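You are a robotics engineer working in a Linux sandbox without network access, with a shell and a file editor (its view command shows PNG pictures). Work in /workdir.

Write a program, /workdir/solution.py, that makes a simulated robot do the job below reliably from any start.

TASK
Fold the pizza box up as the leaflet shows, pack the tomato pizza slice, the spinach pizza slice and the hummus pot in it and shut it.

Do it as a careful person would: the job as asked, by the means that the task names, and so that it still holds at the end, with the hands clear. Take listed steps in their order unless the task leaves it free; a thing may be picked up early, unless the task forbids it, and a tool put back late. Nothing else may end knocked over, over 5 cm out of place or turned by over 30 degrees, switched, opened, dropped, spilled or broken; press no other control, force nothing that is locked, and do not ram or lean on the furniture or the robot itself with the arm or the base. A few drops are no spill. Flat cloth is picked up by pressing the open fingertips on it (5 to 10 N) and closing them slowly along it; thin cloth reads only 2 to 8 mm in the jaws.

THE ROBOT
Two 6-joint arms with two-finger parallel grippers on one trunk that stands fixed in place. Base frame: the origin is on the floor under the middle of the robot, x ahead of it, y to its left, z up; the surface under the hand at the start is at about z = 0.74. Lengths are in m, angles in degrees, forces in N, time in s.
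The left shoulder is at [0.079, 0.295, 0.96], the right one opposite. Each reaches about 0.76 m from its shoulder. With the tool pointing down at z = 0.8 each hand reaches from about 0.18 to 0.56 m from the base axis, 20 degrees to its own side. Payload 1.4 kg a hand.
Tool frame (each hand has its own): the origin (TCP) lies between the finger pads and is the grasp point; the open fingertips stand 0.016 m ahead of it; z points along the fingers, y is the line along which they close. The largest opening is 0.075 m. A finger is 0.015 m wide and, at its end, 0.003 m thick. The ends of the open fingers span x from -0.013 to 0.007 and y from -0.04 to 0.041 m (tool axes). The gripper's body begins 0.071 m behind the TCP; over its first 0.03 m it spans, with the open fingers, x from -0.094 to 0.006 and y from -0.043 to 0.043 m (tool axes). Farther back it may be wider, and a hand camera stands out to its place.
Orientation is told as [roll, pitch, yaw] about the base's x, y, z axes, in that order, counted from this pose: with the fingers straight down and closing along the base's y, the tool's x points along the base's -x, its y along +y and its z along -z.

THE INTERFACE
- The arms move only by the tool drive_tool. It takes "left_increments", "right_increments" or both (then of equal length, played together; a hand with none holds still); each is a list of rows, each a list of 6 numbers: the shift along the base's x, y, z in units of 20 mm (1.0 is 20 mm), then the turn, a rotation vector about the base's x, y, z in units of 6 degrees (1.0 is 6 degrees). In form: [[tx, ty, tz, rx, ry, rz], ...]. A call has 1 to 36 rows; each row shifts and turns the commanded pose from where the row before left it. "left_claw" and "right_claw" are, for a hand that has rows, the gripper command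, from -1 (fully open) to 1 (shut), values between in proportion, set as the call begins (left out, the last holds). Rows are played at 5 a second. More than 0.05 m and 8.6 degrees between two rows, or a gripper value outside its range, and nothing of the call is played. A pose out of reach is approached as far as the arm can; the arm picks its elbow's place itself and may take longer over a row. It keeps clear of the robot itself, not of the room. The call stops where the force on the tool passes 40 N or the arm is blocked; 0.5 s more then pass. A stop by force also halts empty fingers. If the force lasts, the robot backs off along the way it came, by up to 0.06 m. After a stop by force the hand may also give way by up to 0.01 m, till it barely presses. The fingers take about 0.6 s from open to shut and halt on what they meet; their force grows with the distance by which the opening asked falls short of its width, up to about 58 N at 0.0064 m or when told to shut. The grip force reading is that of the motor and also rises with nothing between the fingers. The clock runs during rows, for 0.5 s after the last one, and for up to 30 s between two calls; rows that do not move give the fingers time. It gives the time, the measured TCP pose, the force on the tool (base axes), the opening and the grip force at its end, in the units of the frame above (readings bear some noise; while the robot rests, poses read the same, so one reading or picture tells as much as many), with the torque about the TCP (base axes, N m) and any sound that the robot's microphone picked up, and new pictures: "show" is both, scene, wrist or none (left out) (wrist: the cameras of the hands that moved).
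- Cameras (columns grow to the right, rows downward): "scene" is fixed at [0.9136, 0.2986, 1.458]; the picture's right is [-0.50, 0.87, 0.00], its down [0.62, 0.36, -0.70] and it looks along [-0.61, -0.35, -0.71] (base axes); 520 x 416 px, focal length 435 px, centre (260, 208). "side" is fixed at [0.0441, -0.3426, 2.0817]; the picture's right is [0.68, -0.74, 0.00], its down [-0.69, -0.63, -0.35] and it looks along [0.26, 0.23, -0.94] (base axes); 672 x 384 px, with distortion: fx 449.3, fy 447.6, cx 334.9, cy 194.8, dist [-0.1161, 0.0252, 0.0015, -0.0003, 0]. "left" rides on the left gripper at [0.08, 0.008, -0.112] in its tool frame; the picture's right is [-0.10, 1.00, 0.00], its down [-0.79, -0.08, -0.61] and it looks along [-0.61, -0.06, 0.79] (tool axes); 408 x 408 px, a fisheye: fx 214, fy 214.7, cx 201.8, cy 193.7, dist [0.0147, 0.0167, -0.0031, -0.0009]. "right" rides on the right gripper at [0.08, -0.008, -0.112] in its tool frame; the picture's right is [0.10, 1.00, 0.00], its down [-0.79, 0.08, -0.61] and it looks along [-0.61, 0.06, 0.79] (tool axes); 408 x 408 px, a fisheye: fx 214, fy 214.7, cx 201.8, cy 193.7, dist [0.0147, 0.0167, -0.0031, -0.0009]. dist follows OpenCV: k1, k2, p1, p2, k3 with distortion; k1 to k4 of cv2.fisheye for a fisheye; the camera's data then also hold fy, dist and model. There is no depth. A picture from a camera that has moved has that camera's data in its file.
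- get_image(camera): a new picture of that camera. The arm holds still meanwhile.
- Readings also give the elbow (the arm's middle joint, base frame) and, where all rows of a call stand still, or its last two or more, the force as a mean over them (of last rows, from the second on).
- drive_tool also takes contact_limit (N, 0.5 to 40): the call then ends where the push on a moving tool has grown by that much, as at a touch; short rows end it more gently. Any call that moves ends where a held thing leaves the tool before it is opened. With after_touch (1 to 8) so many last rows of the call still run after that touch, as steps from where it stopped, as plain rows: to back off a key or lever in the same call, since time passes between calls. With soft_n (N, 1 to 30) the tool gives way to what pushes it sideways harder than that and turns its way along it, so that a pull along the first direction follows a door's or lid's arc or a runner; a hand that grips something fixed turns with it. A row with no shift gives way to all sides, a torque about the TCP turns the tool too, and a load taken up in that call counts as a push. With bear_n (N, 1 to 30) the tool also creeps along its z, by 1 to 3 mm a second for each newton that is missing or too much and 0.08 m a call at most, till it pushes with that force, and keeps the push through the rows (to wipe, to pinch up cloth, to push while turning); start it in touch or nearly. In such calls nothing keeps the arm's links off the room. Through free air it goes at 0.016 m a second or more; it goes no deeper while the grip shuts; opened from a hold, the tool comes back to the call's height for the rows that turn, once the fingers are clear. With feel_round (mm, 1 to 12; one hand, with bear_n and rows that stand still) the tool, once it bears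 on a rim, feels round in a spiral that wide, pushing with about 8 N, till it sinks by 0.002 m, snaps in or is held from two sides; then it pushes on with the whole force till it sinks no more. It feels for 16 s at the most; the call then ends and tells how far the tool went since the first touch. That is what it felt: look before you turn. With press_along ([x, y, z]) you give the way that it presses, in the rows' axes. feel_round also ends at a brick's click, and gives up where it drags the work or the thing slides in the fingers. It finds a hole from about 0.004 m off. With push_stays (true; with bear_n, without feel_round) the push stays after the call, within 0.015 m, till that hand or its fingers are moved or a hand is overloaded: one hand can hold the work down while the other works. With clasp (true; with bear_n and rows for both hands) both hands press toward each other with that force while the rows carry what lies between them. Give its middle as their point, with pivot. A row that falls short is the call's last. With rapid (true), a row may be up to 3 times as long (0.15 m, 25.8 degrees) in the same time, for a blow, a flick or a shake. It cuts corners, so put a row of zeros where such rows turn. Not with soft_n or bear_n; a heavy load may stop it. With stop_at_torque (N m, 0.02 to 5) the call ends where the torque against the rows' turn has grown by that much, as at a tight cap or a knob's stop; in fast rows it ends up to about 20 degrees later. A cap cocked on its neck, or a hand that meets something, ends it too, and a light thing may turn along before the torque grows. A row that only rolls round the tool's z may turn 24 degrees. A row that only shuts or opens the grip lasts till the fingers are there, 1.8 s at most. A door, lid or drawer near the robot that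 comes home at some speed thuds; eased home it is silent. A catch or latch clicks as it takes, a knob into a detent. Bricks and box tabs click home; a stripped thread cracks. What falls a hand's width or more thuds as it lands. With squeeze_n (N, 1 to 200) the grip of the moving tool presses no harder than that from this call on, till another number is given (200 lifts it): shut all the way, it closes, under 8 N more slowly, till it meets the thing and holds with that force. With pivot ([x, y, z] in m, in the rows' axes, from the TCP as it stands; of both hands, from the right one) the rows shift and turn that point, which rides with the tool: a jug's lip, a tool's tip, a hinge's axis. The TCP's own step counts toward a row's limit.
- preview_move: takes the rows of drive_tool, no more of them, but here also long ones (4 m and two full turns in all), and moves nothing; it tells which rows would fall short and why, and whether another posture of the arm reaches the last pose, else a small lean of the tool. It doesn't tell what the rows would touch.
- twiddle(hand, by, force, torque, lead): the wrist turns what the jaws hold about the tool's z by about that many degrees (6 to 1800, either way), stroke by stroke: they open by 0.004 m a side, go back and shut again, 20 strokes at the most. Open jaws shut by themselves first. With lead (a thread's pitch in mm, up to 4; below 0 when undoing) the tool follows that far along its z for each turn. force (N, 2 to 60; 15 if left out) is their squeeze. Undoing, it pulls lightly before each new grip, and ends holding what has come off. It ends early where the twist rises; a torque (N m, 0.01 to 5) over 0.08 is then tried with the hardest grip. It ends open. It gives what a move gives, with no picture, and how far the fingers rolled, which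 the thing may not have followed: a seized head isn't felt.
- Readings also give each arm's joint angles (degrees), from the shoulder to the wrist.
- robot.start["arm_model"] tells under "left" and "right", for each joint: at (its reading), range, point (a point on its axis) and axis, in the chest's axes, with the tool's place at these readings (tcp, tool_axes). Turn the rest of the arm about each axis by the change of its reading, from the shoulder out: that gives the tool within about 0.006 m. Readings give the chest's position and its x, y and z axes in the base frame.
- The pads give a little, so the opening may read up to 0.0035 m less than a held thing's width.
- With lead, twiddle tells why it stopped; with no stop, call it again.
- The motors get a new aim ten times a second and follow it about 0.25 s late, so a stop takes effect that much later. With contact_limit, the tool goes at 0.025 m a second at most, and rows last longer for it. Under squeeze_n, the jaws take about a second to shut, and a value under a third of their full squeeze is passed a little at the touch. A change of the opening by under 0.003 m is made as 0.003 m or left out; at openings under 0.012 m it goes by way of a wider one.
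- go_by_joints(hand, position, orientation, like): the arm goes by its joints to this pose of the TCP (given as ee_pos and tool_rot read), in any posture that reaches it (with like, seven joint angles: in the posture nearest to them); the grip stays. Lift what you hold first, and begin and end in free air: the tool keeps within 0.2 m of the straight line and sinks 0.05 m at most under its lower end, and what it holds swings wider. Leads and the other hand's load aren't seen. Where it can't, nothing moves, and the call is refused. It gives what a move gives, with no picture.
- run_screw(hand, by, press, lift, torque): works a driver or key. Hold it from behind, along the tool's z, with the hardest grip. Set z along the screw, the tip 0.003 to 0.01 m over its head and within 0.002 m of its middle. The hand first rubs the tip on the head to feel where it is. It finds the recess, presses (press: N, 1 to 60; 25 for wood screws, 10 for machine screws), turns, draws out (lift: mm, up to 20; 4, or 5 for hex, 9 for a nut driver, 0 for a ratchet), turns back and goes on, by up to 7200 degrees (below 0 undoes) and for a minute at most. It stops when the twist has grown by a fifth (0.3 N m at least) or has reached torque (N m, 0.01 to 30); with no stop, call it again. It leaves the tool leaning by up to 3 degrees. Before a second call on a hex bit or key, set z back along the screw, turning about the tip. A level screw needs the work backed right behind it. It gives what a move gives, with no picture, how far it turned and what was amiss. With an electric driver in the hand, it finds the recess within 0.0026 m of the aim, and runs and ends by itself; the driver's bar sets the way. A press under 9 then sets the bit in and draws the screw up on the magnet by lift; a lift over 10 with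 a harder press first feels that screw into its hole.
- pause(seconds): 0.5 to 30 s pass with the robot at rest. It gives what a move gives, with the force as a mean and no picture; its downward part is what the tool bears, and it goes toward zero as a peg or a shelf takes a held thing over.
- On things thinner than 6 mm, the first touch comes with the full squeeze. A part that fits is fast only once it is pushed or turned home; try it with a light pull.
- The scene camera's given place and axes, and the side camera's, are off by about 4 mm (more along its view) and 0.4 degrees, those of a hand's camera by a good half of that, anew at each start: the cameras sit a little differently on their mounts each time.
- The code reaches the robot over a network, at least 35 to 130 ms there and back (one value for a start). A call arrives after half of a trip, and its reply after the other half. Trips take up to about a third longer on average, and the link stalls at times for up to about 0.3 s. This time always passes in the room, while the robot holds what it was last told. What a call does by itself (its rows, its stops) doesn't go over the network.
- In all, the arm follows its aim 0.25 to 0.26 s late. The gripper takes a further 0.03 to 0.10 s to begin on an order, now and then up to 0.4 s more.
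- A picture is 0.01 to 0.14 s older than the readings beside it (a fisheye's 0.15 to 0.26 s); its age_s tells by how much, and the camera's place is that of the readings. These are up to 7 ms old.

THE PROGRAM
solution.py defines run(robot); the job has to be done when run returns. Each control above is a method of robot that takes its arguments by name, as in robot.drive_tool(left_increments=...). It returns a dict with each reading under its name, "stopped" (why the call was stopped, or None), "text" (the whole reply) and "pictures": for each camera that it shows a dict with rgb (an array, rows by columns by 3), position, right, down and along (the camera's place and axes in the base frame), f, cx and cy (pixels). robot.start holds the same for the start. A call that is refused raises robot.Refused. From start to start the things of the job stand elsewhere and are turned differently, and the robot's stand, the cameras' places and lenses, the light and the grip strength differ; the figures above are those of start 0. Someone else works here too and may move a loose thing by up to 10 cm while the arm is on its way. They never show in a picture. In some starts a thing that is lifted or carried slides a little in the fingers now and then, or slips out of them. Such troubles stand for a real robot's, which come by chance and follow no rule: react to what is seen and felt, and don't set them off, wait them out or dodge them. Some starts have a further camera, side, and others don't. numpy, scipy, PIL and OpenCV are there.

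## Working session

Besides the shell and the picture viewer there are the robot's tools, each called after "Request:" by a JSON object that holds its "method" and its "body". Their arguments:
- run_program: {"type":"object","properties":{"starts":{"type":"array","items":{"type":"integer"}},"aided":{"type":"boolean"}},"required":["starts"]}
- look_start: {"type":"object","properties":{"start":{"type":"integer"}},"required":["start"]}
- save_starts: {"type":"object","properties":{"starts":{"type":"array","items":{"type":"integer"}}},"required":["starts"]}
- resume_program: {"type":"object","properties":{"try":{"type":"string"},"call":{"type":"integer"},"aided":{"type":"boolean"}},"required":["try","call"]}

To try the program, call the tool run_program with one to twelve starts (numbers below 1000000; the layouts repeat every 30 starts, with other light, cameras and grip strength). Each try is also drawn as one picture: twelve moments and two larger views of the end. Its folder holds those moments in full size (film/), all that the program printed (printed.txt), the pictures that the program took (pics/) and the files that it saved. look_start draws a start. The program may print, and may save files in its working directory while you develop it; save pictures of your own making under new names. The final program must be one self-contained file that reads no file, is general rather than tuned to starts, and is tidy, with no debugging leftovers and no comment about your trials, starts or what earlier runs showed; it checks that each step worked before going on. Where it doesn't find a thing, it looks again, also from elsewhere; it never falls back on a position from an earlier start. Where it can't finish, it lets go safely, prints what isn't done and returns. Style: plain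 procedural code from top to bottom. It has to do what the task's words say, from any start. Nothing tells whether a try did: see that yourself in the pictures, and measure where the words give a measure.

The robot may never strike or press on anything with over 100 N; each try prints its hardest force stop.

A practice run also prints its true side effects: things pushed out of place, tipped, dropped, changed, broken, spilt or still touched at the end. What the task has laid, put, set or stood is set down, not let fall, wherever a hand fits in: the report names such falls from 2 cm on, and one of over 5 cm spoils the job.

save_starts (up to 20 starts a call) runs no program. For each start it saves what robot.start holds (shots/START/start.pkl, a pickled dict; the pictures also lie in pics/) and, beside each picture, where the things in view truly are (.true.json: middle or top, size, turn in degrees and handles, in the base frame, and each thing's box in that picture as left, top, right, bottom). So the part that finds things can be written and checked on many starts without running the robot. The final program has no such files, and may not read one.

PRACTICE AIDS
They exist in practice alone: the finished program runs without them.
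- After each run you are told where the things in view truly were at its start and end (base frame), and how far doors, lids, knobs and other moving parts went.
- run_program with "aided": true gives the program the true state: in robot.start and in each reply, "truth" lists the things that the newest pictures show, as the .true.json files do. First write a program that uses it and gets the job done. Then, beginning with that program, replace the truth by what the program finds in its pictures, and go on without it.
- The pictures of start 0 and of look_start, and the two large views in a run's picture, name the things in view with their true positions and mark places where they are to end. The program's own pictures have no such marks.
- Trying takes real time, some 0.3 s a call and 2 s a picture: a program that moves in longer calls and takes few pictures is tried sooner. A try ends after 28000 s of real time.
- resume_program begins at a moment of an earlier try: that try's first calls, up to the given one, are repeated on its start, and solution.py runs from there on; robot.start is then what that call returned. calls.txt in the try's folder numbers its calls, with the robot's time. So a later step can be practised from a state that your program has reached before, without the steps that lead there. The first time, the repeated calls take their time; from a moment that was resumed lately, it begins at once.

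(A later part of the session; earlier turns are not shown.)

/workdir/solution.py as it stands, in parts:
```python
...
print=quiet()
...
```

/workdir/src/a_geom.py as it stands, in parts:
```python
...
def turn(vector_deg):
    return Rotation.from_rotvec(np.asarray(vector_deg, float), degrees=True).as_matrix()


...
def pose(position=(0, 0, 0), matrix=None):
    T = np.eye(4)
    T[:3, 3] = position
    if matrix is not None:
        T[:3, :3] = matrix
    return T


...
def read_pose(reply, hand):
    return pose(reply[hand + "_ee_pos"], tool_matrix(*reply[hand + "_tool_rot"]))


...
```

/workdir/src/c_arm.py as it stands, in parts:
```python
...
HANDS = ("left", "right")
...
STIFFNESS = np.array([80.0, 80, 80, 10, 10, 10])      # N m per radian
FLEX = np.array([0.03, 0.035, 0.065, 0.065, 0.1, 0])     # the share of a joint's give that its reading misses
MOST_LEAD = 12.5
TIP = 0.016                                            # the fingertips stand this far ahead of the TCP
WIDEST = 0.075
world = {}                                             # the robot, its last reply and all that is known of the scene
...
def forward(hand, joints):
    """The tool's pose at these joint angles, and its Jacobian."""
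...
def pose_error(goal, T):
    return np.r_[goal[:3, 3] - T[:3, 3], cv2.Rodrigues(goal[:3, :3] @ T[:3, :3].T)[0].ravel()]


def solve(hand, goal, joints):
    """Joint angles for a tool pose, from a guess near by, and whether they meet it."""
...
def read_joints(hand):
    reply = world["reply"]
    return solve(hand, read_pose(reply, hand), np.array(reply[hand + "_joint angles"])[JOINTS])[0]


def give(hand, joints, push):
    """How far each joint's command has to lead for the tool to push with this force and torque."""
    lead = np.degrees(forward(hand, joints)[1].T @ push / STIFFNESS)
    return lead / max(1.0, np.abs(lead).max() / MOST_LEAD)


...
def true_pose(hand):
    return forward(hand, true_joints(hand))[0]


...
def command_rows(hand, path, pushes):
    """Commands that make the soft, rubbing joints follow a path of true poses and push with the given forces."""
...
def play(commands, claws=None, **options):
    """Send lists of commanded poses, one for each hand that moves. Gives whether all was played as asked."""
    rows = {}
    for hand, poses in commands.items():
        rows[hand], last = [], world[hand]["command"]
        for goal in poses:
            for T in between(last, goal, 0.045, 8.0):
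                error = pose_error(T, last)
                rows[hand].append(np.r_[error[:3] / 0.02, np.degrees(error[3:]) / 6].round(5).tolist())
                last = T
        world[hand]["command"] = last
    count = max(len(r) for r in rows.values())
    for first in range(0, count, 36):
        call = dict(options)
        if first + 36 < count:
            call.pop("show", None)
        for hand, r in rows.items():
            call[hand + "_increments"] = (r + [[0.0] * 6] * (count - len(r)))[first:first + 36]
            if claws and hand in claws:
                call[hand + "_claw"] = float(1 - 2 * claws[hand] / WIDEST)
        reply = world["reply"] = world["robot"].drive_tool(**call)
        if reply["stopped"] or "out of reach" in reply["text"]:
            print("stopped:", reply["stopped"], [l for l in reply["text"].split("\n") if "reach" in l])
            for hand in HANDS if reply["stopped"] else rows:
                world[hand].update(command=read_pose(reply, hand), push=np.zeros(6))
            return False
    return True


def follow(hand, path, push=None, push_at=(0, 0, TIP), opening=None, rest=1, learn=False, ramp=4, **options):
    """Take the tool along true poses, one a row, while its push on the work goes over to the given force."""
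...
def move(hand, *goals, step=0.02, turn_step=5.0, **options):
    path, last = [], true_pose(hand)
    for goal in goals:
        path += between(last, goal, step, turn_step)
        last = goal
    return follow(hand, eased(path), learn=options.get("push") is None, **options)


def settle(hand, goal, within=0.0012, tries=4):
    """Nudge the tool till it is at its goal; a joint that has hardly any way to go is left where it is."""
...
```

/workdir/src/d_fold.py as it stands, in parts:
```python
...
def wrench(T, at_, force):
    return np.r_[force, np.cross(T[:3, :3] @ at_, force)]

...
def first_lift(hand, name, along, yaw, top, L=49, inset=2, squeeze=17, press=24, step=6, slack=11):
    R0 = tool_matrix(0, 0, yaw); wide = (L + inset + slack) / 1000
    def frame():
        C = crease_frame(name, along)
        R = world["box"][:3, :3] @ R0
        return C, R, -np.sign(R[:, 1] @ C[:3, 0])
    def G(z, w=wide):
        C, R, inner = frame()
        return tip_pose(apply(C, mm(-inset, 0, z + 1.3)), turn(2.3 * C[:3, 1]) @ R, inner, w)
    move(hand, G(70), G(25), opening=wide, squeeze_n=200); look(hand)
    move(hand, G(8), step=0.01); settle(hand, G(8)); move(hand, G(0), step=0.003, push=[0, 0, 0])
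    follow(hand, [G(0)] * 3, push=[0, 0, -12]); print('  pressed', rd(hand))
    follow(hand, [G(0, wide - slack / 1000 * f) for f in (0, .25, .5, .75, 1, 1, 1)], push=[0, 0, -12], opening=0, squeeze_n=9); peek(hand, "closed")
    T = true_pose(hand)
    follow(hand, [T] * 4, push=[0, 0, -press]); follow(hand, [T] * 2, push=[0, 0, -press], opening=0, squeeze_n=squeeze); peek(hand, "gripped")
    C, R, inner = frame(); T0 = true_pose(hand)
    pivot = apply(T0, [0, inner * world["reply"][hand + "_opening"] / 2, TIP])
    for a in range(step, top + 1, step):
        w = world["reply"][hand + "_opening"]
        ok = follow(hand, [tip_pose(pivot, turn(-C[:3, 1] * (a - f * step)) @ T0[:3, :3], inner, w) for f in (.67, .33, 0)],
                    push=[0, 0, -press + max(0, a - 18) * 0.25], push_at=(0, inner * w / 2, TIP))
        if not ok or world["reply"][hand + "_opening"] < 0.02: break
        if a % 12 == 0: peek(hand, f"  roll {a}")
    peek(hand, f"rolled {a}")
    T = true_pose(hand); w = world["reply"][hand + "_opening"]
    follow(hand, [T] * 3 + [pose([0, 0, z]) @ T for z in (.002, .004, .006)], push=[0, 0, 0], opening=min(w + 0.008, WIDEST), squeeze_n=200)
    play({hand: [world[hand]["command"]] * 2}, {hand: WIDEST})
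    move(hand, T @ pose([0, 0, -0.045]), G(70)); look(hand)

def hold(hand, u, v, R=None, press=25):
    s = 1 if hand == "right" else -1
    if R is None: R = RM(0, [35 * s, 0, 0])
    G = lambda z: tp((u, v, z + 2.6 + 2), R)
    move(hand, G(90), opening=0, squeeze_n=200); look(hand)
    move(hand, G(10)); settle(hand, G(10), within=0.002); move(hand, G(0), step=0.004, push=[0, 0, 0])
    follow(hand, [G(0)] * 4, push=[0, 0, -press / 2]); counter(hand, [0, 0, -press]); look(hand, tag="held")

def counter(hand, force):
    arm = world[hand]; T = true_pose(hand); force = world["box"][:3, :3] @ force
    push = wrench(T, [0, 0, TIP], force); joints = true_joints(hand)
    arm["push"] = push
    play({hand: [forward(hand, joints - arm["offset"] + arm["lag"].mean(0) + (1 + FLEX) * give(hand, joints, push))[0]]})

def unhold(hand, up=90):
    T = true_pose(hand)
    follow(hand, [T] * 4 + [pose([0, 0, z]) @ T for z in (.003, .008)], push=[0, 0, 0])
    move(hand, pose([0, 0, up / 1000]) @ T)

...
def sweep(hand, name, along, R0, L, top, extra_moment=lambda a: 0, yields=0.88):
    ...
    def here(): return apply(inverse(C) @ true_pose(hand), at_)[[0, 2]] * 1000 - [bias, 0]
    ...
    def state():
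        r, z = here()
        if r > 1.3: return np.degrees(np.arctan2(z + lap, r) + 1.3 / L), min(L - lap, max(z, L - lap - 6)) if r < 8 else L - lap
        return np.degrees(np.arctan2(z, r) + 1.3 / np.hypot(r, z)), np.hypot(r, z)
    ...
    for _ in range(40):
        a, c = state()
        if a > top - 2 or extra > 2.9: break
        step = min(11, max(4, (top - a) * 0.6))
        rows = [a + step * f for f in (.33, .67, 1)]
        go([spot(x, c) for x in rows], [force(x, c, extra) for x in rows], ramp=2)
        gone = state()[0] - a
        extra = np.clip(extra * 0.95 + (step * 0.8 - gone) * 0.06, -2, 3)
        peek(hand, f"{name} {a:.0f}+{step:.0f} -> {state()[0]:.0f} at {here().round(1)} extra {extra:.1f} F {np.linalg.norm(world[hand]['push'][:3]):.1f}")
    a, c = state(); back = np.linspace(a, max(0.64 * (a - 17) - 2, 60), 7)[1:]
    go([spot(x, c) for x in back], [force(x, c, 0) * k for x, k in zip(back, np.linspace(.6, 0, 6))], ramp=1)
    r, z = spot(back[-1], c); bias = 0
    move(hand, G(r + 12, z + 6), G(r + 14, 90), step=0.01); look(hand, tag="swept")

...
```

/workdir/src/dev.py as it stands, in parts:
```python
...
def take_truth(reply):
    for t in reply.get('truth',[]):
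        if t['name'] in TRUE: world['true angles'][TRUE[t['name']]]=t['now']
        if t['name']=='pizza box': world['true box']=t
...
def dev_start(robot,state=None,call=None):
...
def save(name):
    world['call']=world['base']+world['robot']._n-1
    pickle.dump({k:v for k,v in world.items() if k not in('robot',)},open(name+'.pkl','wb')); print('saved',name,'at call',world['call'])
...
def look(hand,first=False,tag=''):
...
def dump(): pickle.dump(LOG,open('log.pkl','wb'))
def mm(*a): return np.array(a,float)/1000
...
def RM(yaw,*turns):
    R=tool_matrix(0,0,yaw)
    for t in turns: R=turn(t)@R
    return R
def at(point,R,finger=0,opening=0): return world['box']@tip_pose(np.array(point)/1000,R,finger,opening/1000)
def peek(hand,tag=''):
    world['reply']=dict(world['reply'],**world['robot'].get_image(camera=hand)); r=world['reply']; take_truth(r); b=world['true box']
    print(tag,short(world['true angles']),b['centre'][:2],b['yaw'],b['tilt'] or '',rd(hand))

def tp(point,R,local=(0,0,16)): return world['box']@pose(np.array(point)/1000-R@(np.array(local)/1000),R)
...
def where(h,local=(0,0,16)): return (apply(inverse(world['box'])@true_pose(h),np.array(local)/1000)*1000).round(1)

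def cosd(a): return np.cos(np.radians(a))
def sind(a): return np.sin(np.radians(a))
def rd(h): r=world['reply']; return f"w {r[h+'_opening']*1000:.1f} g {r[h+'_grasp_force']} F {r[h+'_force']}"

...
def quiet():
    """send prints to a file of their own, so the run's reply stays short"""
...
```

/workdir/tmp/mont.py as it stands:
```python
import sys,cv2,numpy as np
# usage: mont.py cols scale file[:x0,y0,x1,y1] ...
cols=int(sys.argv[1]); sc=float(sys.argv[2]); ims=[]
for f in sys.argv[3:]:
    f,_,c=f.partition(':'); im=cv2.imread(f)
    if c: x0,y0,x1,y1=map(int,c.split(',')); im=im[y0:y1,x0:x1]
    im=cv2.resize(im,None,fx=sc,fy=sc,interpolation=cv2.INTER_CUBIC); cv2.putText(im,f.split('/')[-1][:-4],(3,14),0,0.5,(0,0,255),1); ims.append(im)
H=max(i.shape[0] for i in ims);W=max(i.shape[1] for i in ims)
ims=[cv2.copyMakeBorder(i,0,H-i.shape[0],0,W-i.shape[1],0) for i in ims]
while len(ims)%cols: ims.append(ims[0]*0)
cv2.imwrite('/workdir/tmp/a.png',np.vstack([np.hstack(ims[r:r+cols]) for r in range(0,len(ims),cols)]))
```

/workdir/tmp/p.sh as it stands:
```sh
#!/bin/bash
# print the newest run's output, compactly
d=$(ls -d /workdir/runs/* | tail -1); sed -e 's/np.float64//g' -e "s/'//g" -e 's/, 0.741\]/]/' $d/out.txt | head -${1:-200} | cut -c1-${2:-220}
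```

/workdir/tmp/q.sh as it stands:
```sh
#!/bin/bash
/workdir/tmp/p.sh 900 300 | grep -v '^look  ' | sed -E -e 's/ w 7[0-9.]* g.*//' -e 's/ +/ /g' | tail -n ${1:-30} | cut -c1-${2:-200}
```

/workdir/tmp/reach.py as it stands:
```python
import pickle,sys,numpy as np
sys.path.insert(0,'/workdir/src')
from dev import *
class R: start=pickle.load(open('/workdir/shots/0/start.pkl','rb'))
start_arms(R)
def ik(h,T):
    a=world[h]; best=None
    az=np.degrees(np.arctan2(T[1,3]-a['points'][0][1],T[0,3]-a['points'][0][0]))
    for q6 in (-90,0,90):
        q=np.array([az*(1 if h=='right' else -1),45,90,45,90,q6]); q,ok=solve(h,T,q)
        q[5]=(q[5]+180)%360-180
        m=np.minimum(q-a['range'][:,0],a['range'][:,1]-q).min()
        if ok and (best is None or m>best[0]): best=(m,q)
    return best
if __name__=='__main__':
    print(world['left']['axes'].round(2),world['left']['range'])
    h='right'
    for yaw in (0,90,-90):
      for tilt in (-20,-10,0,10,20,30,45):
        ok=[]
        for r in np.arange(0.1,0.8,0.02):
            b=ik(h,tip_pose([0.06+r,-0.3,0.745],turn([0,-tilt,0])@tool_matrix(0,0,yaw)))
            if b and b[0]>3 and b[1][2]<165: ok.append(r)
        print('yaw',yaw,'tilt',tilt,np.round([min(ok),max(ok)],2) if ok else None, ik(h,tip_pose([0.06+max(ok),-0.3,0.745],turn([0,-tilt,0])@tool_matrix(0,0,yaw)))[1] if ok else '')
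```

```bash
cd /workdir; cat > tmp/t.py <<'E'
import sys,glob; sys.path.insert(0,'/workdir/src')
from d_fold import *
for f in sorted(glob.glob('runs/0[2-5]*/*.pkl')):
    if f.endswith(('log.pkl','flex.pkl')): continue
    w=pickle.load(open(f,'rb'))
    if not isinstance(w,dict) or 'left' not in w: continue
    world.update(w)
    for h in HANDS:
        q=read_joints(h); e=pose_error(world[h]['command'],read_pose(world['reply'],h))
        if np.linalg.norm(e[:3])>0.09: print(f[5:],h,(solve(h,world[h]['command'],q)[0]-q).round(1),f"pos {np.linalg.norm(e[:3])*1000:.0f} rot {np.degrees(np.linalg.norm(e[3:])):.1f}",world['reply'][h+'_force'],world['reply'][h+'_wrist_torque'],q.round(0))
E
python3 tmp/t.py | awk '!s[substr($0,1,3)]++'; grep -h "blocked" runs/0[2-4]*/out.txt runs/0[2-4]*/printed.txt -l
```

```text
022_start28/c.pkl left [-0.2  8.5  4.5 10.8  4.6  0. ] pos 143 rot 24.2 [-2.1, 1.4, 23.9] [-0.17, -0.3, 0.0] [ 45.  48.  93.  12.  68. -33.]
025_start28/c.pkl left [ 0.   6.9  3.6 10.6  6.6 -2. ] pos 127 rot 21.8 [-0.4, 1.1, 20.6] [-0.08, -0.01, 0.0] [ 42.  47. 100.   2.  75.  37.]
026_start28/c.pkl left [-0.1  7.4  3.3  8.1 11.7 -3.1] pos 125 rot 21.5 [0.9, 0.5, 21.9] [-0.16, 0.03, 0.01] [37. 51. 95. 10. 64. 49.]
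027_start28/c.pkl left [-0.   7.4  3.7  7.7 11.5 -2.9] pos 127 rot 21.4 [-1.8, 1.4, 22.1] [-0.15, -0.05, -0.04] [36. 52. 92. 11. 64. 48.]
028_start28/sides.pkl left [ 0.1  7.1  3.7  9.7 11.6 -3.2] pos 128 rot 22.9 [-0.9, 0.7, 22.7] [-0.2, -0.08, 0.03] [ 43.  46. 106.   2.  67.  54.]
029_start28/backears.pkl left [-0.3  5.4  3.3  6.7 11.5 -2.9] pos 100 rot 18.6 [-1.2, -0.3, 16.8] [-0.22, -0.01, -0.01] [ 33.  43. 110.   3.  63.  44.]
037_start28/sides.pkl left [ 0.   6.9  3.8 10.1 11.3 -3.1] pos 128 rot 23.0 [-1.0, 0.5, 21.1] [-0.2, -0.05, 0.02] [ 42.  46. 106.   2.  67.  54.]
048_start28/flap.pkl left [ 0.4  8.   4.1  9.3  6.6 -2.1] pos 135 rot 22.4 [1.4, -0.2, 21.6] [-0.1, 0.02, 0.02] [44. 54. 83. 21. 82. 57.]
049_start28/flap.pkl left [ 0.1  8.1  3.8  8.4  7.4 -2.1] pos 131 rot 21.6 [-1.0, 0.8, 21.4] [-0.08, 0.01, 0.01] [45. 54. 83. 22. 82. 57.]
051_start28/flap.pkl left [ 0.2  8.1  3.8  8.8  7.1 -2.1] pos 132 rot 21.9 [0.3, 0.2, 21.3] [-0.11, 0.09, -0.03] [44. 54. 83. 22. 82. 57.]
runs/022_start28/out.txt
runs/024_start28/out.txt
runs/026_start28/out.txt
runs/029_start28/out.txt
runs/035_start28/out.txt
runs/047_start28/out.txt
```

```bash
cd /workdir; python3 - <<'E'
s=open('src/c_arm.py').read()
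s=s.replace('''    lead = np.degrees(forward(hand, joints)[1].T @ push / STIFFNESS)
    return lead / max(1.0, np.abs(lead).max() / MOST_LEAD)''','''    J = forward(hand, joints)[1]
    lead = J.T @ push / STIFFNESS
    return np.degrees(lead) / max(1.0, np.degrees(np.abs(lead).max()) / MOST_LEAD, np.linalg.norm(J[:3] @ lead) / MOST_GAP)''')
s=s.replace("MOST_LEAD = 12.5","MOST_LEAD, MOST_GAP = 12.0, 0.11")
s=s.replace('''            for hand in HANDS if reply["stopped"] else rows:''','''            if world.get("strict"): raise SystemExit
            for hand in HANDS if reply["stopped"] else rows:''')
open('src/c_arm.py','w').write(s)
s=open('src/d_fold.py').read()
s=s.replace("wide = (L + inset + slack) / 1000","wide = (L * cosd(world['angles'][name]) + inset + slack) / 1000")
s=s.replace("max(0, a - 18) * 0.25]","max(0, a - 18) * 0.3]")
open('src/d_fold.py','w').write(s)
E
grep first_lift runs/028_start28/solution.py
cat > solution.py <<'E'
import sys; sys.path.insert(0,'/workdir/src')
from d_fold import *
print=quiet()
def run(robot):
    dev_start(robot,'/workdir/runs/048_start28/dragged.pkl'); world['strict']=True
    L=RM(0,[0,-8,0],[-20,0,0]); R=RM(90,[12,0,0])
    move('left',tp((0,130,170),RM(0)))
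    first_lift('right','far wing',-220,90,48,L=40.6)
    first_lift('right','near wing',-220,90,48,L=40.6); save('lifted')
    move('right',tp((90,-240,110),R))
    move('left',tp((0,-30,130),L))
    hold('left',0,-58,L,press=23); save('held')
    counter('left',[2.5,0,-23])
    sweep('right','far wing',-187,R,40.6,172); save('wing1')
    move('right',tp((-60,-240,100),R)); counter('left',[-2.5,0,-23])
    sweep('right','near wing',-187,R,40.6,172); save('wing2')
    move('right',tp((0,-290,100),RM(0))); counter('left',[0,-2,-23])
    sweep('right','flap',0,RM(0),40.3,100); save('flap')
    dump()
E
```

```text
    first_lift('right','inner',0,0,42,L=47)
    first_lift('right','flap',0,0,42,L=40)
    first_lift('right','far wing',-220,90,42,L=40.6)
    first_lift('right','near wing',-220,90,42,L=40.6); save('lifted')
```

Request:
{"method": "resume_program", "body": {"try": "048_start28", "call": 480, "aided": true}}

```text
start 28: the program ran to its end; ended at 743 s after 56 calls; force stops 0; side effects: pz box lid is still touched; picture: runs/055_start28/film.png
truly, at the start (base frame, m): pizza box middle [0.387, -0.124, 0.741], turned -176.0 degrees; tomato pizza slice middle [0.326, 0.181, 0.748], turned -153.0 degrees; pizza box inside top [0.387, -0.126, 0.743], turned -176.0 degrees; spinach pizza slice middle [0.573, 0.091, 0.748], turned 11.0 degrees; hummus pot middle [0.711, 0.115, 0.75], turned -168.0 degrees; pizza box right side middle [0.271, -0.133, 0.741], turned to 0.0 degrees (shut 90.0, open 0.0); burner body middle [0.463, 0.58, 0.788], turned -90.0 degrees; pizza box right front ear middle [0.263, -0.026, 0.741], turned to -0.0 degrees (shut 90.0, open 0.0); small flame crown middle [0.298, 0.412, 0.75], turned -90.0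 degrees; pizza box front wall middle [0.379, -0.018, 0.741], turned to -0.0 degrees (shut 90.0, open 0.0); pizza box wall top middle [0.377, 0.01, 0.741], turned to -0.0 degrees (shut 90.0, open 0.0); pizza box right back ear middle [0.28, -0.238, 0.741], turned to 0.0 degrees (shut 90.0, open 0.0); pizza box back wall middle [0.395, -0.23, 0.741], turned to -0.0 degrees (shut 90.0, open 0.0); pizza box inner wall middle [0.375, 0.037, 0.741], turned to 0.0 degrees (shut 90.0, open 0.0); enamel ring middle [0.408, 0.377, 0.747], turned -90.0 degrees; small enamel disc middle [0.298, 0.34, 0.747], turned -90.0 degrees
truly, at the end (base frame, m): pizza box middle [0.38, -0.043, 0.742], turned -172.0 degrees; tomato pizza slice middle [0.326, 0.181, 0.748], turned -153.0 degrees; pizza box inside top [0.38, -0.045, 0.743], turned -172.0 degrees; spinach pizza slice middle [0.573, 0.091, 0.748], turned 11.0 degrees; hummus pot middle [0.711, 0.115, 0.75], turned -168.0 degrees; pizza box right lid wing middle [0.305, -0.266, 0.75], turned to 27.7 degrees (shut 90.0, open 0.0); pizza box lid middle [0.407, -0.249, 0.741], turned to 0.0 degrees (shut 90.0, open 0.0); pizza box lid flap middle [0.42, -0.344, 0.747], turned to 16.1 degrees (shut 90.0, open 0.0); pizza box right back ear middle [0.327, -0.133, 0.766], turned to 82.3 degrees (shut 90.0, open 0.0); pizza box wall top middle [0.37, 0.035, 0.79], turned to 92.5 degrees (shut 90.0, open 0.0); pizza box back wall middle [0.394, -0.149, 0.742], turned to -0.0 degrees (shut 90.0, open 0.0); pizza box front wall middle [0.369, 0.038, 0.766], turned to 89.4 degrees (shut 90.0, open 0.0); pizza box inner wall middle [0.37, 0.031, 0.766], turned to 86.7 degrees (shut 90.0, open 0.0); pizza box left front ear middle [0.432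, 0.043, 0.766], turned to 89.6 degrees (shut 90.0, open 0.0); pizza box left lid wing middle [0.51, -0.238, 0.751], turned to 32.0 degrees (shut 90.0, open 0.0); pizza box left back ear middle [0.455, -0.116, 0.766], turned to 81.6 degrees (shut 90.0, open 0.0)
truly, parts that move: pizza box right side turns from 90 (shut) to 0 (open) degrees: 0 at the start, 0 to 90.4 on the way, 90.4 at the end; pizza box right front ear turns from 90 (shut) to 0 (open) degrees: -0 at the start, -0 to 89.6 on the way, 89.6 at the end; pizza box front wall turns from 90 (shut) to 0 (open) degrees: -0 at the start, -0 to 89.4 on the way, 89.4 at the end; pizza box wall top turns from 90 (shut) to 0 (open) degrees: -0 at the start, -0 to 92.6 on the way, 92.5 at the end; pizza box right back ear turns from 90 (shut) to 0 (open) degrees: 0 at the start, 0 to 82.3 on the way, 82.3 at the end; pizza box back wall turns from 90 (shut) to 0 (open) degrees: -0 at the start, -0.1 to -0 on the way, -0 at the end; pizza box inner wall turns from 90 (shut) to 0 (open) degrees: 0 at the start, 0 to 86.7 on the way, 86.7 at the end; pizza box left side turns from 90 (shut) to 0 (open) degrees: 89.7 at the start, 89.7 to 89.7 on the way, 89.7 at the end
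```

```bash
cd /workdir; tmp/q.sh 170 120 | sed -E 's/extra //; s/(far|near) wing //' | head -64
```

```text
 pressed w 52.8 g 0.1 F [-3.8, -0.2, 12.2]
closed {fw: 16} [0.38, -0.043] -173.0 w 38.3 g 9.2 F [6.9, 1.9, 9.0]
gripped {} [0.38, -0.043] -173.0 w 38.0 g 16.0 F [3.6, -0.1, 22.2]
 roll 12 {fw: 28} [0.38, -0.043] -173.0 w 37.7 g 13.7 F [3.0, -0.1, 20.6]
 roll 24 {fw: 40} [0.38, -0.043] -173.0 w 37.1 g 14.4 F [4.1, -0.4, 16.8]
 roll 36 {fw: 52} [0.38, -0.043] -173.0 w 36.2 g 14.0 F [3.9, -1.8, 14.1]
 roll 48 {fw: 65} [0.38, -0.043] -172.0 w 35.7 g 14.5 F [-4.8, -1.2, 21.0]
rolled 48 {} [0.38, -0.043] -172.0 w 35.7 g 14.5 F [-4.8, -1.2, 21.0]
 pressed w 52.5 g 0.1 F [-1.3, 0.1, 21.8]
closed {} [0.38, -0.043] -172.0 w 38.3 g 9.2 F [-5.1, 1.0, 16.7]
gripped {} [0.38, -0.043] -172.0 w 38.3 g 15.8 F [-3.9, 1.4, 21.5]
 roll 12 {nw: 24} [0.38, -0.043] -172.0 w 38.0 g 13.2 F [-3.4, 2.5, 27.7]
 roll 24 {nw: 37} [0.38, -0.043] -172.0 w 37.4 g 15.6 F [-3.8, 1.0, 26.4]
 roll 36 {nw: 48} [0.38, -0.043] -172.0 w 37.1 g 12.5 F [-5.0, 0.3, 20.4]
 roll 48 {nw: 60} [0.38, -0.043] -172.0 w 36.5 g 14.0 F [-5.0, 1.1, 16.5]
rolled 48 {} [0.38, -0.043] -172.0 w 36.5 g 14.0 F [-5.0, 1.1, 16.5]
stopped: None [right hand out of reach, approached as far as the arm can: row 2 (row 2: joint 4 at its end (1 is at the 
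```

```bash
cd /workdir; tail -1 runs/055_start28/out.txt; sed -i 's/if world.get("strict"): raise/if world.get("strict") and reply["stopped"]: raise/' src/c_arm.py; cat > tmp/t.py <<'E'
from coll import *
world['box']=pose([0.38,-0.044,0.74],turn([0,0,8]))
for lean in (0,24,36,42,48):
  print(lean,[ik('right',tp((s*85,-220,2),RM(90,[0,-s*lean,0]),(0,s*18,16)))[1].round(0) for s in(1,-1)])
E
cd tmp; python3 t.py
```

```text
stopped: None ['right hand out of reach, approached as far as the arm can: row 2 (row 2: joint 4 at its end (1 is at the shoulder); short by 0.016 m and 0.0 degrees)']
0 [array([ 12.,  54.,  77.,  49.,  90., -86.]), array([ 16.,  20., 140.,  20.,  90., -82.])]
24 [array([ 13.,  38., 114.,   5.,  92., -85.]), array([ 14.,  38., 112.,  53.,  88., -85.])]
36 [array([ 13.,  35., 127., -18.,  93., -86.]), array([ 13.,  49.,  97.,  69.,  87., -86.])]
42 [array([ 14.,  36., 133., -31.,  94., -86.]), array([ 13.,  55.,  90.,  77.,  87., -86.])]
48 [array([ 14.,  38., 138., -44.,  94., -86.]), array([ 13.,  61.,  81.,  85.,  86., -87.])]
```

```bash
cd /workdir; sed -i 's/90,48,L/90,42,L/' solution.py; python3 - <<'E'
s=open('/workdir/src/d_fold.py').read()
s=s.replace('''        if a % 12 == 0: peek(hand, f"  roll {a}")\n''','')
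s=s.replace('''; print('  pressed', rd(hand))''','').replace('''; peek(hand, "closed")\n    T = true_pose(hand)\n    follow(hand, [T] * 4, push=[0, 0, -press])''','''\n    T = true_pose(hand)\n    follow(hand, [T] * 4, push=[0, 0, -press])''')
s=s.replace('''        peek(hand, f"{name} {a:.0f}+{step:.0f} -> {state()[0]:.0f} at {here().round(1)} extra {extra:.1f} F {np.linalg.norm(world[hand]['push'][:3]):.1f}")''','''        if _ % 3 == 2: peek(hand, f"{state()[0]:.0f} at {here().round(1)} x {extra:.1f} F {np.linalg.norm(world[hand]['push'][:3]):.1f}")''')
open('/workdir/src/d_fold.py','w').write(s)
E
```

```text
(no output)
```

Request:
{"method": "resume_program", "body": {"try": "048_start28", "call": 480, "aided": true}}

```text
start 28: the program ran to its end; ended at 927 s after 179 calls; force stops 0; side effects: pz box is still touched; picture: runs/056_start28/film.png
truly, at the start (base frame, m): pizza box middle [0.387, -0.124, 0.741], turned -176.0 degrees; tomato pizza slice middle [0.326, 0.181, 0.748], turned -153.0 degrees; pizza box inside top [0.387, -0.126, 0.743], turned -176.0 degrees; spinach pizza slice middle [0.573, 0.091, 0.748], turned 11.0 degrees; hummus pot middle [0.711, 0.115, 0.75], turned -168.0 degrees; pizza box right side middle [0.271, -0.133, 0.741], turned to 0.0 degrees (shut 90.0, open 0.0); burner body middle [0.463, 0.58, 0.788], turned -90.0 degrees; pizza box right front ear middle [0.263, -0.026, 0.741], turned to -0.0 degrees (shut 90.0, open 0.0); small flame crown middle [0.298, 0.412, 0.75], turned -90.0 degrees; pizza box front wall middle [0.379, -0.018, 0.741], turned to -0.0 degrees (shut 90.0, open 0.0); pizza box wall top middle [0.377, 0.01, 0.741], turned to -0.0 degrees (shut 90.0, open 0.0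); pizza box right back ear middle [0.28, -0.238, 0.741], turned to 0.0 degrees (shut 90.0, open 0.0); pizza box back wall middle [0.395, -0.23, 0.741], turned to -0.0 degrees (shut 90.0, open 0.0); pizza box inner wall middle [0.375, 0.037, 0.741], turned to 0.0 degrees (shut 90.0, open 0.0); enamel ring middle [0.408, 0.377, 0.747], turned -90.0 degrees; small enamel disc middle [0.298, 0.34, 0.747], turned -90.0 degrees
truly, at the end (base frame, m): pizza box middle [0.379, -0.043, 0.741], turned -172.0 degrees; tomato pizza slice middle [0.326, 0.181, 0.748], turned -153.0 degrees; pizza box inside top [0.379, -0.045, 0.743], turned -172.0 degrees; spinach pizza slice middle [0.573, 0.091, 0.748], turned 11.0 degrees; hummus pot middle [0.711, 0.115, 0.75], turned -168.0 degrees; pizza box back wall middle [0.394, -0.148, 0.742], turned to 0.2 degrees (shut 90.0, open 0.0); pizza box right back ear middle [0.327, -0.133, 0.766], turned to 82.2 degrees (shut 90.0, open 0.0); pizza box left back ear middle [0.454, -0.116, 0.766], turned to 81.5 degrees (shut 90.0, open 0.0); pizza box lid flap middle [0.42, -0.339, 0.755], turned to 43.7 degrees (shut 90.0, open 0.0); pizza box right side middle [0.289, -0.056, 0.766], turned to 90.3 degrees (shut 90.0, open 0.0); pizza box left side middle [0.47, -0.031, 0.766], turned to 89.5 degrees (shut 90.0, open 0.0); pizza box inner wall middle [0.369, 0.031, 0.766], turned to 86.8 degrees (shut 90.0, open 0.0); pizza box lid middle [0.407, -0.248, 0.742], turned to -0.2 degrees (shut 90.0, open 0.0); pizza box front wall middle [0.368, 0.038, 0.766], turned to 89.4 degrees (shut 90.0, open 0.0); pizza box wall top middle [0.369, 0.035, 0.79], turned to 92.3 degrees (shut 90.0, open 0.0); pizza box right lid wing middle [0.326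, -0.263, 0.76], turned to 103.5 degrees (shut 90.0, open 0.0)
truly, parts that move: pizza box right side turns from 90 (shut) to 0 (open) degrees: 0 at the start, 0 to 90.4 on the way, 90.3 at the end; pizza box right front ear turns from 90 (shut) to 0 (open) degrees: -0 at the start, -0 to 89.6 on the way, 89.6 at the end; pizza box front wall turns from 90 (shut) to 0 (open) degrees: -0 at the start, -0 to 89.4 on the way, 89.4 at the end; pizza box wall top turns from 90 (shut) to 0 (open) degrees: -0 at the start, -0 to 92.6 on the way, 92.3 at the end; pizza box right back ear turns from 90 (shut) to 0 (open) degrees: 0 at the start, 0 to 82.3 on the way, 82.2 at the end; pizza box back wall turns from 90 (shut) to 0 (open) degrees: -0 at the start, -0.1 to 1.9 on the way, 0.2 at the end; pizza box inner wall turns from 90 (shut) to 0 (open) degrees: 0 at the start, 0 to 86.8 on the way, 86.8 at the end; pizza box left side turns from 90 (shut) to 0 (open) degrees: 89.7 at the start, 89.5 to 89.7 on the way, 89.5 at the end
```

```bash
cd /workdir; tmp/q.sh 170 120 | sed -E 's/extra //; s/(far|near) wing //' | head -64
```

```text
gripped {fw: 16} [0.38, -0.043] -173.0 w 38.0 g 16.1 F [-2.4, -0.1, 23.0]
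rolled 42 {fw: 59} [0.38, -0.043] -173.0 w 36.2 g 13.9 F [-2.7, -0.9, 21.9]
gripped {nw: 13} [0.38, -0.043] -173.0 w 38.9 g 16.5 F [-3.6, 2.2, 26.2]
rolled 42 {nw: 56} [0.38, -0.043] -173.0 w 36.5 g 15.0 F [-5.8, 1.5, 17.4]
saved lifted at call 527
look held left 101 / 116 corr [0.7 1.6 1. ] tips [[-0.9, -53.9, 6.0], [-0.9, -53.9, 6.0]] {} [0.38, -0.044] -173.0 0 F [
saved held at call 536
touched, bias -1.9 at [36.9 0.3] lap 14.0 {} [0.38, -0.044] -173.0 
50 at [25.3 14.1] x -0.0 F 3.8 {fw: 52} [0.38, -0.044] -173.0 
74 at [12. 23.] x 0.1 F 3.3 {back: 2, fw: 72} [0.38, -0.044] -173.0 
96 at [-1.1 22.5] x 0.3 F 5.5 {back: 0, fw: 92} [0.38, -0.044] -173.0 
122 at [-11.4 20.9] x 0.4 F 5.8 {fw: 115} [0.38, -0.044] -173.0 
148 at [-20.5 14.3] x 0.3 F 5.4 {fw: 143} [0.38, -0.044] -173.0 
168 at [-24.7 6.4] x 0.1 F 4.9 {fw: 165} [0.38, -0.044] -173.0 
look swept right 77 / 91 corr [2. 1.2 0.5] tips [[103.1, -177.6, 93.0], [28.8, -178.6, 97.5]] {fw: 98} [0.38, -0.044] -1
saved wing1 at call 570
touched, bias 0.5 at [37.4 1.8] lap 14.0 {} [0.38, -0.044] -173.0 
53 at [25.4 17.5] x -0.1 F 3.6 {nw: 52} [0.38, -0.044] -173.0 
70 at [15.4 24.2] x 0.5 F 3.7 {nw: 66} [0.38, -0.043] -173.0 
99 at [-3. 26.8] x 0.2 F 4.6 {nw: 94} [0.38, -0.043] -172.0 
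127 at [-16.2 24.1] x 0.1 F 4.6 {nw: 122} [0.38, -0.043] -172.0 
158 at [-28. 12.9] x -0.1 F 4.1 {nw: 158} [0.38, -0.043] -172.0 
169 at [-29.6 6.9] x -0.0 F 3.9 {nw: 172} [0.38, -0.043] -172.0 
169 at [-29.6 7. ] x 0.5 F 4.5 {} [0.38, -0.043] -172.0 
170 at [-29.7 6.7] x 1.0 F 5.0 {} [0.38, -0.043] -172.0 
170 at [-29.6 6.8] x 1.4 F 5.4 {} [0.379, -0.043] -172.0 
169 at [-29.7 6.9] x 1.8 F 5.8 {} [0.379, -0.043] -172.0 
170 at [-29.6 6.8] x 2.0 F 6.1 {} [0.379, -0.043] -172.0 
169 at [-29.6 6.9] x 2.3 F 6.3 {} [0.379, -0.043] -172.0 
170 at [-29.7 6.8] x 2.5 F 6.6 {} [0.379, -0.043] -172.0 
look swept right 57 / 86 corr [-0.8 -0.7 0.3] tips [[-26.3, -181.6, 100.5], [-100.6, -180.5, 95.2]] {nw: 104} [0.379, -0
saved wing2 at call 635
flap touched, bias 1.3 at [39.1 1.3] lap 9.9 {} [0.379, -0.043] -172.0 
51 at [26.8 21.5] x -0.4 F 3.8 {lid: 2, flap: 30} [0.379, -0.043] -172.0 
65 at [18.8 28.2] x 0.4 F 3.9 {flap: 48} [0.379, -0.043] -172.0 
98 at [-3.3 31.2] x -0.2 F 5.0 {lid: 0, flap: 86} [0.379, -0.043] -172.0 
look swept right 77 / 110 corr [-0.2 2.8 -0.7] tips [[-1.1, -315.6, 89.6], [-0.5, -241.3, 95.4]] {flap: 44} [0.379, -0.0
saved flap at call 659
```

```bash
cd /workdir; cat >> src/d_fold.py <<'E'

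def RT(v, z, lean, w=0, u=0): return tp((u, v, z), RM(0, [lean, 0, 0]), (0, w / 2 + 2, 16))
def raise_lid(hand="right", top=104):
    def G(t, r=215): return RT(-81.5 - r * cosd(t), 1.3 + r * sind(t), np.interp(t, [10, 60], [45, 25]))
    move(hand, RT(-385, 70, 45), opening=0, squeeze_n=200); move(hand, RT(-345, 35, 45)); look(hand)
    move(hand, G(0.7, 236), step=0.01); settle(hand, G(0.5, 236), within=0.002)
    follow(hand, [G(0.5, r) for r in np.linspace(236, 217, 6)[1:]]); peek(hand, f"under {where(hand)}")
    for ts in np.array_split(np.arange(2, top + 1, 3.), 5):
        follow(hand, [G(t) for t in ts], push=world["box"][:3, :3] @ [0, sind(ts[-1]), cosd(ts[-1])]); peek(hand, f"{ts[-1]} {where(hand)}")
    follow(hand, [G(t) for t in np.arange(top, 52, -4.)]); peek(hand, f"back {where(hand)}")
    move(hand, G(50, 270)); look(hand, tag="raised")
E
cat > solution.py <<'E'
import sys; sys.path.insert(0,'/workdir/src')
from d_fold import *
print=quiet()
def run(robot):
    dev_start(robot,'/workdir/runs/056_start28/flap.pkl'); world['strict']=True
    L=RM(0,[0,-8,0],[-18,0,0])
    unhold('left',70); hold('left',0,30,L,press=15)
    raise_lid(); unhold('left',110); save('raised')
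    dump()
E
```

```text
(no output)
```

Request:
{"method": "resume_program", "body": {"try": "056_start28", "call": 659, "aided": true}}

```text
start 28: the program ran to its end; ended at 979 s after 36 calls; force stops 0; side effects: none; picture: runs/057_start28/film.png
truly, at the start (base frame, m): pizza box middle [0.387, -0.124, 0.741], turned -176.0 degrees; tomato pizza slice middle [0.326, 0.181, 0.748], turned -153.0 degrees; pizza box inside top [0.387, -0.126, 0.743], turned -176.0 degrees; spinach pizza slice middle [0.573, 0.091, 0.748], turned 11.0 degrees; hummus pot middle [0.711, 0.115, 0.75], turned -168.0 degrees; pizza box right side middle [0.271, -0.133, 0.741], turned to 0.0 degrees (shut 90.0, open 0.0); burner body middle [0.463, 0.58, 0.788], turned -90.0 degrees; pizza box right front ear middle [0.263, -0.026, 0.741], turned to -0.0 degrees (shut 90.0, open 0.0); small flame crown middle [0.298, 0.412, 0.75], turned -90.0 degrees; pizza box front wall middle [0.379, -0.018, 0.741], turned to -0.0 degrees (shut 90.0, open 0.0); pizza box wall top middle [0.377, 0.01, 0.741], turned to -0.0 degrees (shut 90.0, open 0.0); pizza box right back ear middle [0.28, -0.238, 0.741], turned to 0.0 degrees (shut 90.0, open 0.0); pizza box back wall middle [0.395, -0.23, 0.741], turned to -0.0 degrees (shut 90.0, open 0.0); pizza box inner wall middle [0.375, 0.037, 0.741], turned to 0.0 degrees (shut 90.0, open 0.0); enamel ring middle [0.408, 0.377, 0.747], turned -90.0 degrees; small enamel disc middle [0.298, 0.34, 0.747], turned -90.0 degrees
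truly, at the end (base frame, m): pizza box middle [0.379, -0.043, 0.741], turned -172.0 degrees; tomato pizza slice middle [0.326, 0.181, 0.748], turned -153.0 degrees; pizza box inside top [0.379, -0.045, 0.743], turned -172.0 degrees; spinach pizza slice middle [0.573, 0.091, 0.748], turned 11.0 degrees; hummus pot middle [0.711, 0.115, 0.75], turned -168.0 degrees; pizza box wall top middle [0.368, 0.035, 0.79], turned to 92.3 degrees (shut 90.0, open 0.0); pizza box inner wall middle [0.369, 0.031, 0.766], turned to 86.9 degrees (shut 90.0, open 0.0); pizza box front wall middle [0.368, 0.038, 0.766], turned to 89.4 degrees (shut 90.0, open 0.0); pizza box right front ear middle [0.307, 0.026, 0.766], turned to 89.6 degrees (shut 90.0, open 0.0); pizza box right side middle [0.288, -0.055, 0.766], turned to 89.7 degrees (shut 90.0, open 0.0); pizza box left side middle [0.47, -0.031, 0.766], turned to 89.4 degrees (shut 90.0, open 0.0); pizza box right back ear middle [0.326, -0.133, 0.766], turned to 82.7 degrees (shut 90.0, open 0.0); pizza box left back ear middle [0.454, -0.116, 0.766], turned to 81.8 degrees (shut 90.0, open 0.0); pizza box lid flap middle [0.419, -0.333, 0.788], turned to 43.5 degrees (shut 90.0, open 0.0); pizza box back wall middle [0.394, -0.148, 0.743], turned to 3.8 degrees (shut 90.0, open 0.0); pizza box right lid wing middle [0.325, -0.258, 0.777], turned to 103.4 degrees (shut 90.0, open 0.0)
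truly, parts that move: pizza box right side turns from 90 (shut) to 0 (open) degrees: 0 at the start, 0 to 90.4 on the way, 89.7 at the end; pizza box right front ear turns from 90 (shut) to 0 (open) degrees: -0 at the start, -0 to 89.6 on the way, 89.6 at the end; pizza box front wall turns from 90 (shut) to 0 (open) degrees: -0 at the start, -0 to 89.4 on the way, 89.4 at the end; pizza box wall top turns from 90 (shut) to 0 (open) degrees: -0 at the start, -0 to 92.6 on the way, 92.3 at the end; pizza box right back ear turns from 90 (shut) to 0 (open) degrees: 0 at the start, 0 to 82.7 on the way, 82.7 at the end; pizza box back wall turns from 90 (shut) to 0 (open) degrees: -0 at the start, -0.1 to 3.8 on the way, 3.8 at the end; pizza box inner wall turns from 90 (shut) to 0 (open) degrees: 0 at the start, 0 to 86.9 on the way, 86.9 at the end; pizza box left side turns from 90 (shut) to 0 (open) degrees: 89.7 at the start, 89.4 to 89.7 on the way, 89.4 at the end
```

```bash
cd /workdir; tmp/q.sh 170 130 | head -64; python3 tmp/mont.py 2 1 $(ls runs/057*/film/* | sed -n '7p;12p')
```

```text
look held left 67 / 80 corr [ 2.4 -0.1 0.8] tips [[1.9, 29.8, 5.7], [1.9, 29.8, 5.7]] {} [0.379, -0.043] -172.0 0 F [2.3, -1.6, 13
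stopped: None [right hand out of reach, approached as far as the arm can: row 9 (row 9: joint 4 at its end (1 is at the shoulder);
stopped: None [right hand out of reach, approached as far as the arm can: row 3 (row 3: joint 4 at its end (1 is at the shoulder);
under [ -1. -308.3 4.1] {} [0.379, -0.043] -172.0 w 0.0 g 43.0 F [8.7, -11.2, 2.6]
20.0 [ -2.4 -284.9 71.4] {lid: 8, flap: 45} [0.379, -0.043] -172.0 w 0.0 g 42.7 F [8.4, -4.6, -1.9]
41.0 [ -2. -245.5 137. ] {lid: 17, flap: 49} [0.379, -0.043] -172.0 w 0.0 g 43.3 F [8.8, -4.2, 0.0]
62.0 [ -3.1 -179.1 190.5] {back: 4, flap: 44} [0.379, -0.043] -172.0 w 0.0 g 43.4 F [1.3, -0.4, -2.3]
83.0 [ -2.4 -102.7 213.1] {lid: 6} [0.379, -0.043] -172.0 w 0.0 g 43.3 F [2.1, -1.1, -1.5]
104.0 [ -2.7 -26.7 207.6] {} [0.379, -0.043] -172.0 w 0.0 g 43.4 F [-6.9, -3.0, -2.1]
back [ -2.8 -206.7 175. ] {} [0.379, -0.043] -172.0 w 0.0 g 42.8 F [1.7, 1.0, 1.8]
stopped: None [right hand out of reach, approached as far as the arm can: row 5 (row 5: joint 4 at its end (1 is at the shoulder);
look raised right 119 / 161 corr [ 1.1 -2.1 3.3] tips [[-4.2, -254.1, 201.3], [-4.2, -254.1, 201.3]] {} [0.379, -0.043] -172.0 0 F
saved raised at call 695
```

View /workdir/tmp/a.png

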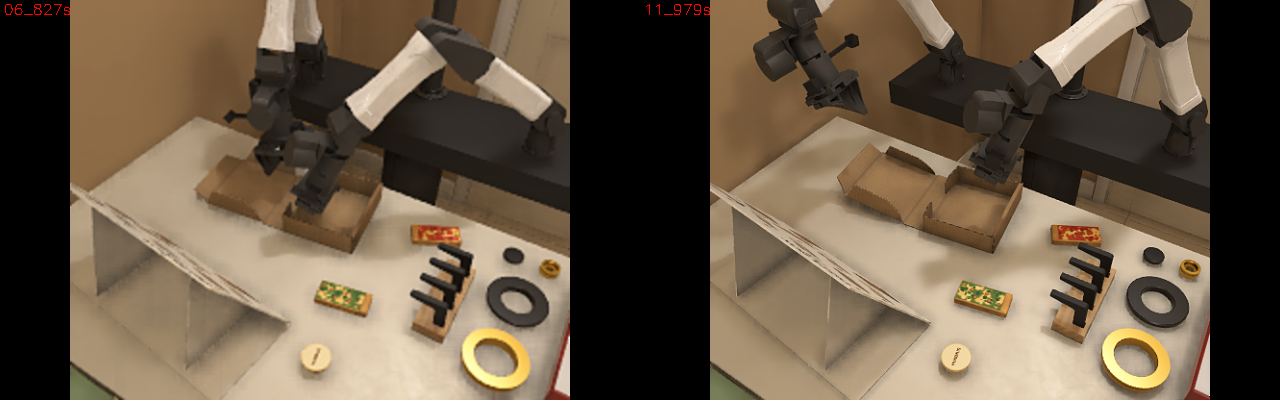

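```bash
cd /workdir; ls runs/057*/pics/*right.png | tail -9 | tr '\n' ' '; python3 tmp/mont.py 4 0.75 $(ls runs/057*/pics/*right.png | tail -8 | head -4)
```

```text
runs/057_start28/pics/746_right.png runs/057_start28/pics/753_right.png runs/057_start28/pics/755_right.png runs/057_start28/pics/757_right.png runs/057_start28/pics/759_right.png runs/057_start28/pics/761_right.png runs/057_start28/pics/764_right.png runs/057_start28/pics/766_right.png runs/057_start28/pics/768_right.png 
```

View /workdir/tmp/a.png

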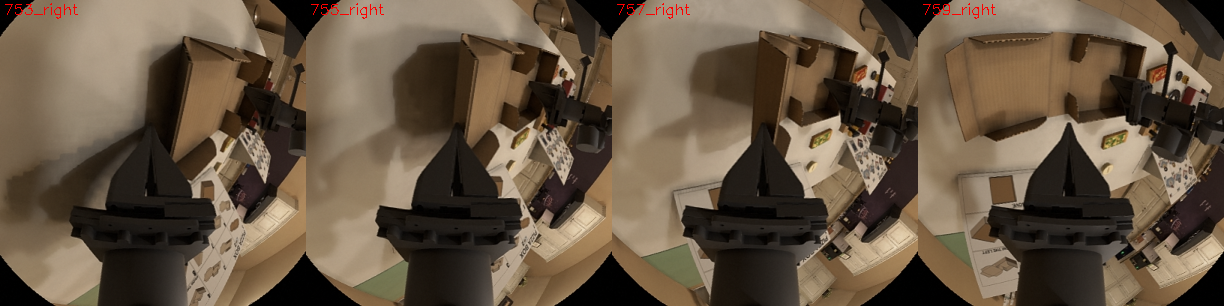

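```bash
cd /workdir; python3 - <<'E'
s=open('src/d_fold.py').read()
s=s[:s.index('def RT(')]+'''def RT(v, z, lean, w=0, tilt=0, u=0): return tp((u, v, z), RM(0, [0, -tilt, 0], [lean, 0, 0]), (0, w / 2 + 2, 16))
def raise_lid(hand="right"):
    def G(t, r): return RT(-81.5 - r * cosd(t), 1.3 + r * sind(t), 47, tilt=np.interp(r, [100, 200], [0, 14]))
    move(hand, G(14, 290), opening=0, squeeze_n=200); move(hand, G(8, 260)); look(hand)
    move(hand, G(0.7, 236), step=0.01); settle(hand, G(0.5, 236), within=0.002)
    follow(hand, [G(0.5, r) for r in np.linspace(236, 215, 6)[1:]]); peek(hand, f"under {where(hand)}")
    way = np.array([(0.5, 215, .5), (15, 212, 1), (30, 203, 1), (45, 185, 1), (58, 150, 1.2), (70, 110, 1.6), (82, 75, 2.4), (94, 62, 3.2), (99, 62, 4)])
    for a, b in zip(way, way[1:]):
        rows = [a + (b - a) * f for f in np.linspace(0, 1, 7)[1:]]
        follow(hand, [G(*r[:2]) for r in rows], push=[world["box"][:3, :3] @ [0, sind(r[0]), cosd(r[0])] * r[2] for r in rows]); peek(hand, f"{b[:2]} {where(hand)}")
    follow(hand, [G(t, r) for t, r in np.linspace((92, 62), (48, 80), 10)], ramp=8); peek(hand, f"back {where(hand)}")
    move(hand, G(35, 150)); look(hand, tag="raised")

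def both(paths, pushes, **options):
    commands = {}
    for hand, path in paths.items():
        wrenches = [wrench(T, [0, 0, TIP], world["box"][:3, :3] @ f) for T, f in zip(path, pushes[hand])]
        commands[hand] = command_rows(hand, path, wrenches)[0]; commands[hand] += commands[hand][-1:]; world[hand]["push"] = wrenches[-1]
    return play(commands, **options)

def shut_lid():
    B = world["box"][:3, :3]
    def LT(v, z, lean): return tp((0, v, z), RM(0, [-lean, 0, 0]), (0, -2, 16))
    move("left", LT(110, 110, 33), opening=0, squeeze_n=200); move("left", LT(85, 75, 33)); look("left")
    move("left", LT(77.5, 61, 33), step=0.008); settle("left", LT(77.5, 60, 33)); move("left", LT(77.5, 53, 33), step=0.003, push=[0, 0, 0])
    follow("left", [LT(77.5, 54, 33)] * 4, push=B @ [0, -2, -12]); peek("left", f"holding {where('left')}")
    way = np.array([(-165, 105, 48, 0, 0), (-135, 102, 48, .5, .2), (-105, 112, 48, 1.3, .3), (-72, 117, 47, 2, 0), (-48, 109, 44, 2, -1), (-28, 91, 38, 1.4, -2), (-19.5, 75.5, 33, 1, -2.3)])
    move("right", RT(-190, 100, 48, 75), opening=WIDEST); move("right", RT(*way[0, :3], 75)); look("right")
    for k, (a, b) in enumerate(zip(way, way[1:])):
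        if k == 5: follow("left", [true_pose("left")] * 3); move("left", LT(90, 62, 33), LT(135, 80, 25), step=0.01)
        rows = [a + (b - a) * f for f in np.linspace(0, 1, 6)[1:]]
        follow("right", [RT(*r[:3], 75) for r in rows], push=[B @ [0, *r[3:]] for r in rows], push_at=mm(0, 37.5, 16)); peek("right", f"{b[:2]} {where('right', (0, 39.5, 16))} {where('right', (0, -37.5, 16))}")
    look("left", tag="lowered"); save("lowered")
'''
open('src/d_fold.py','w').write(s)
s=open('src/dev.py').read()
s=s.replace("def peek(hand,tag=''):\n","def peek(hand,tag=''):\n    if world.get('wide'): take_truth(world['robot'].get_image(camera='scene'))\n")
open('src/dev.py','w').write(s)
E
cat > solution.py <<'E'
import sys; sys.path.insert(0,'/workdir/src')
from d_fold import *
print=quiet()
def run(robot):
    dev_start(robot,'/workdir/runs/056_start28/flap.pkl'); world['strict']=True; world['wide']=True
    L=RM(0,[0,-8,0],[-18,0,0])
    unhold('left',70); hold('left',0,30,L,press=15)
    raise_lid(); unhold('left',110); save('raised')
    shut_lid()
    dump()
E
```

```text
(no output)
```

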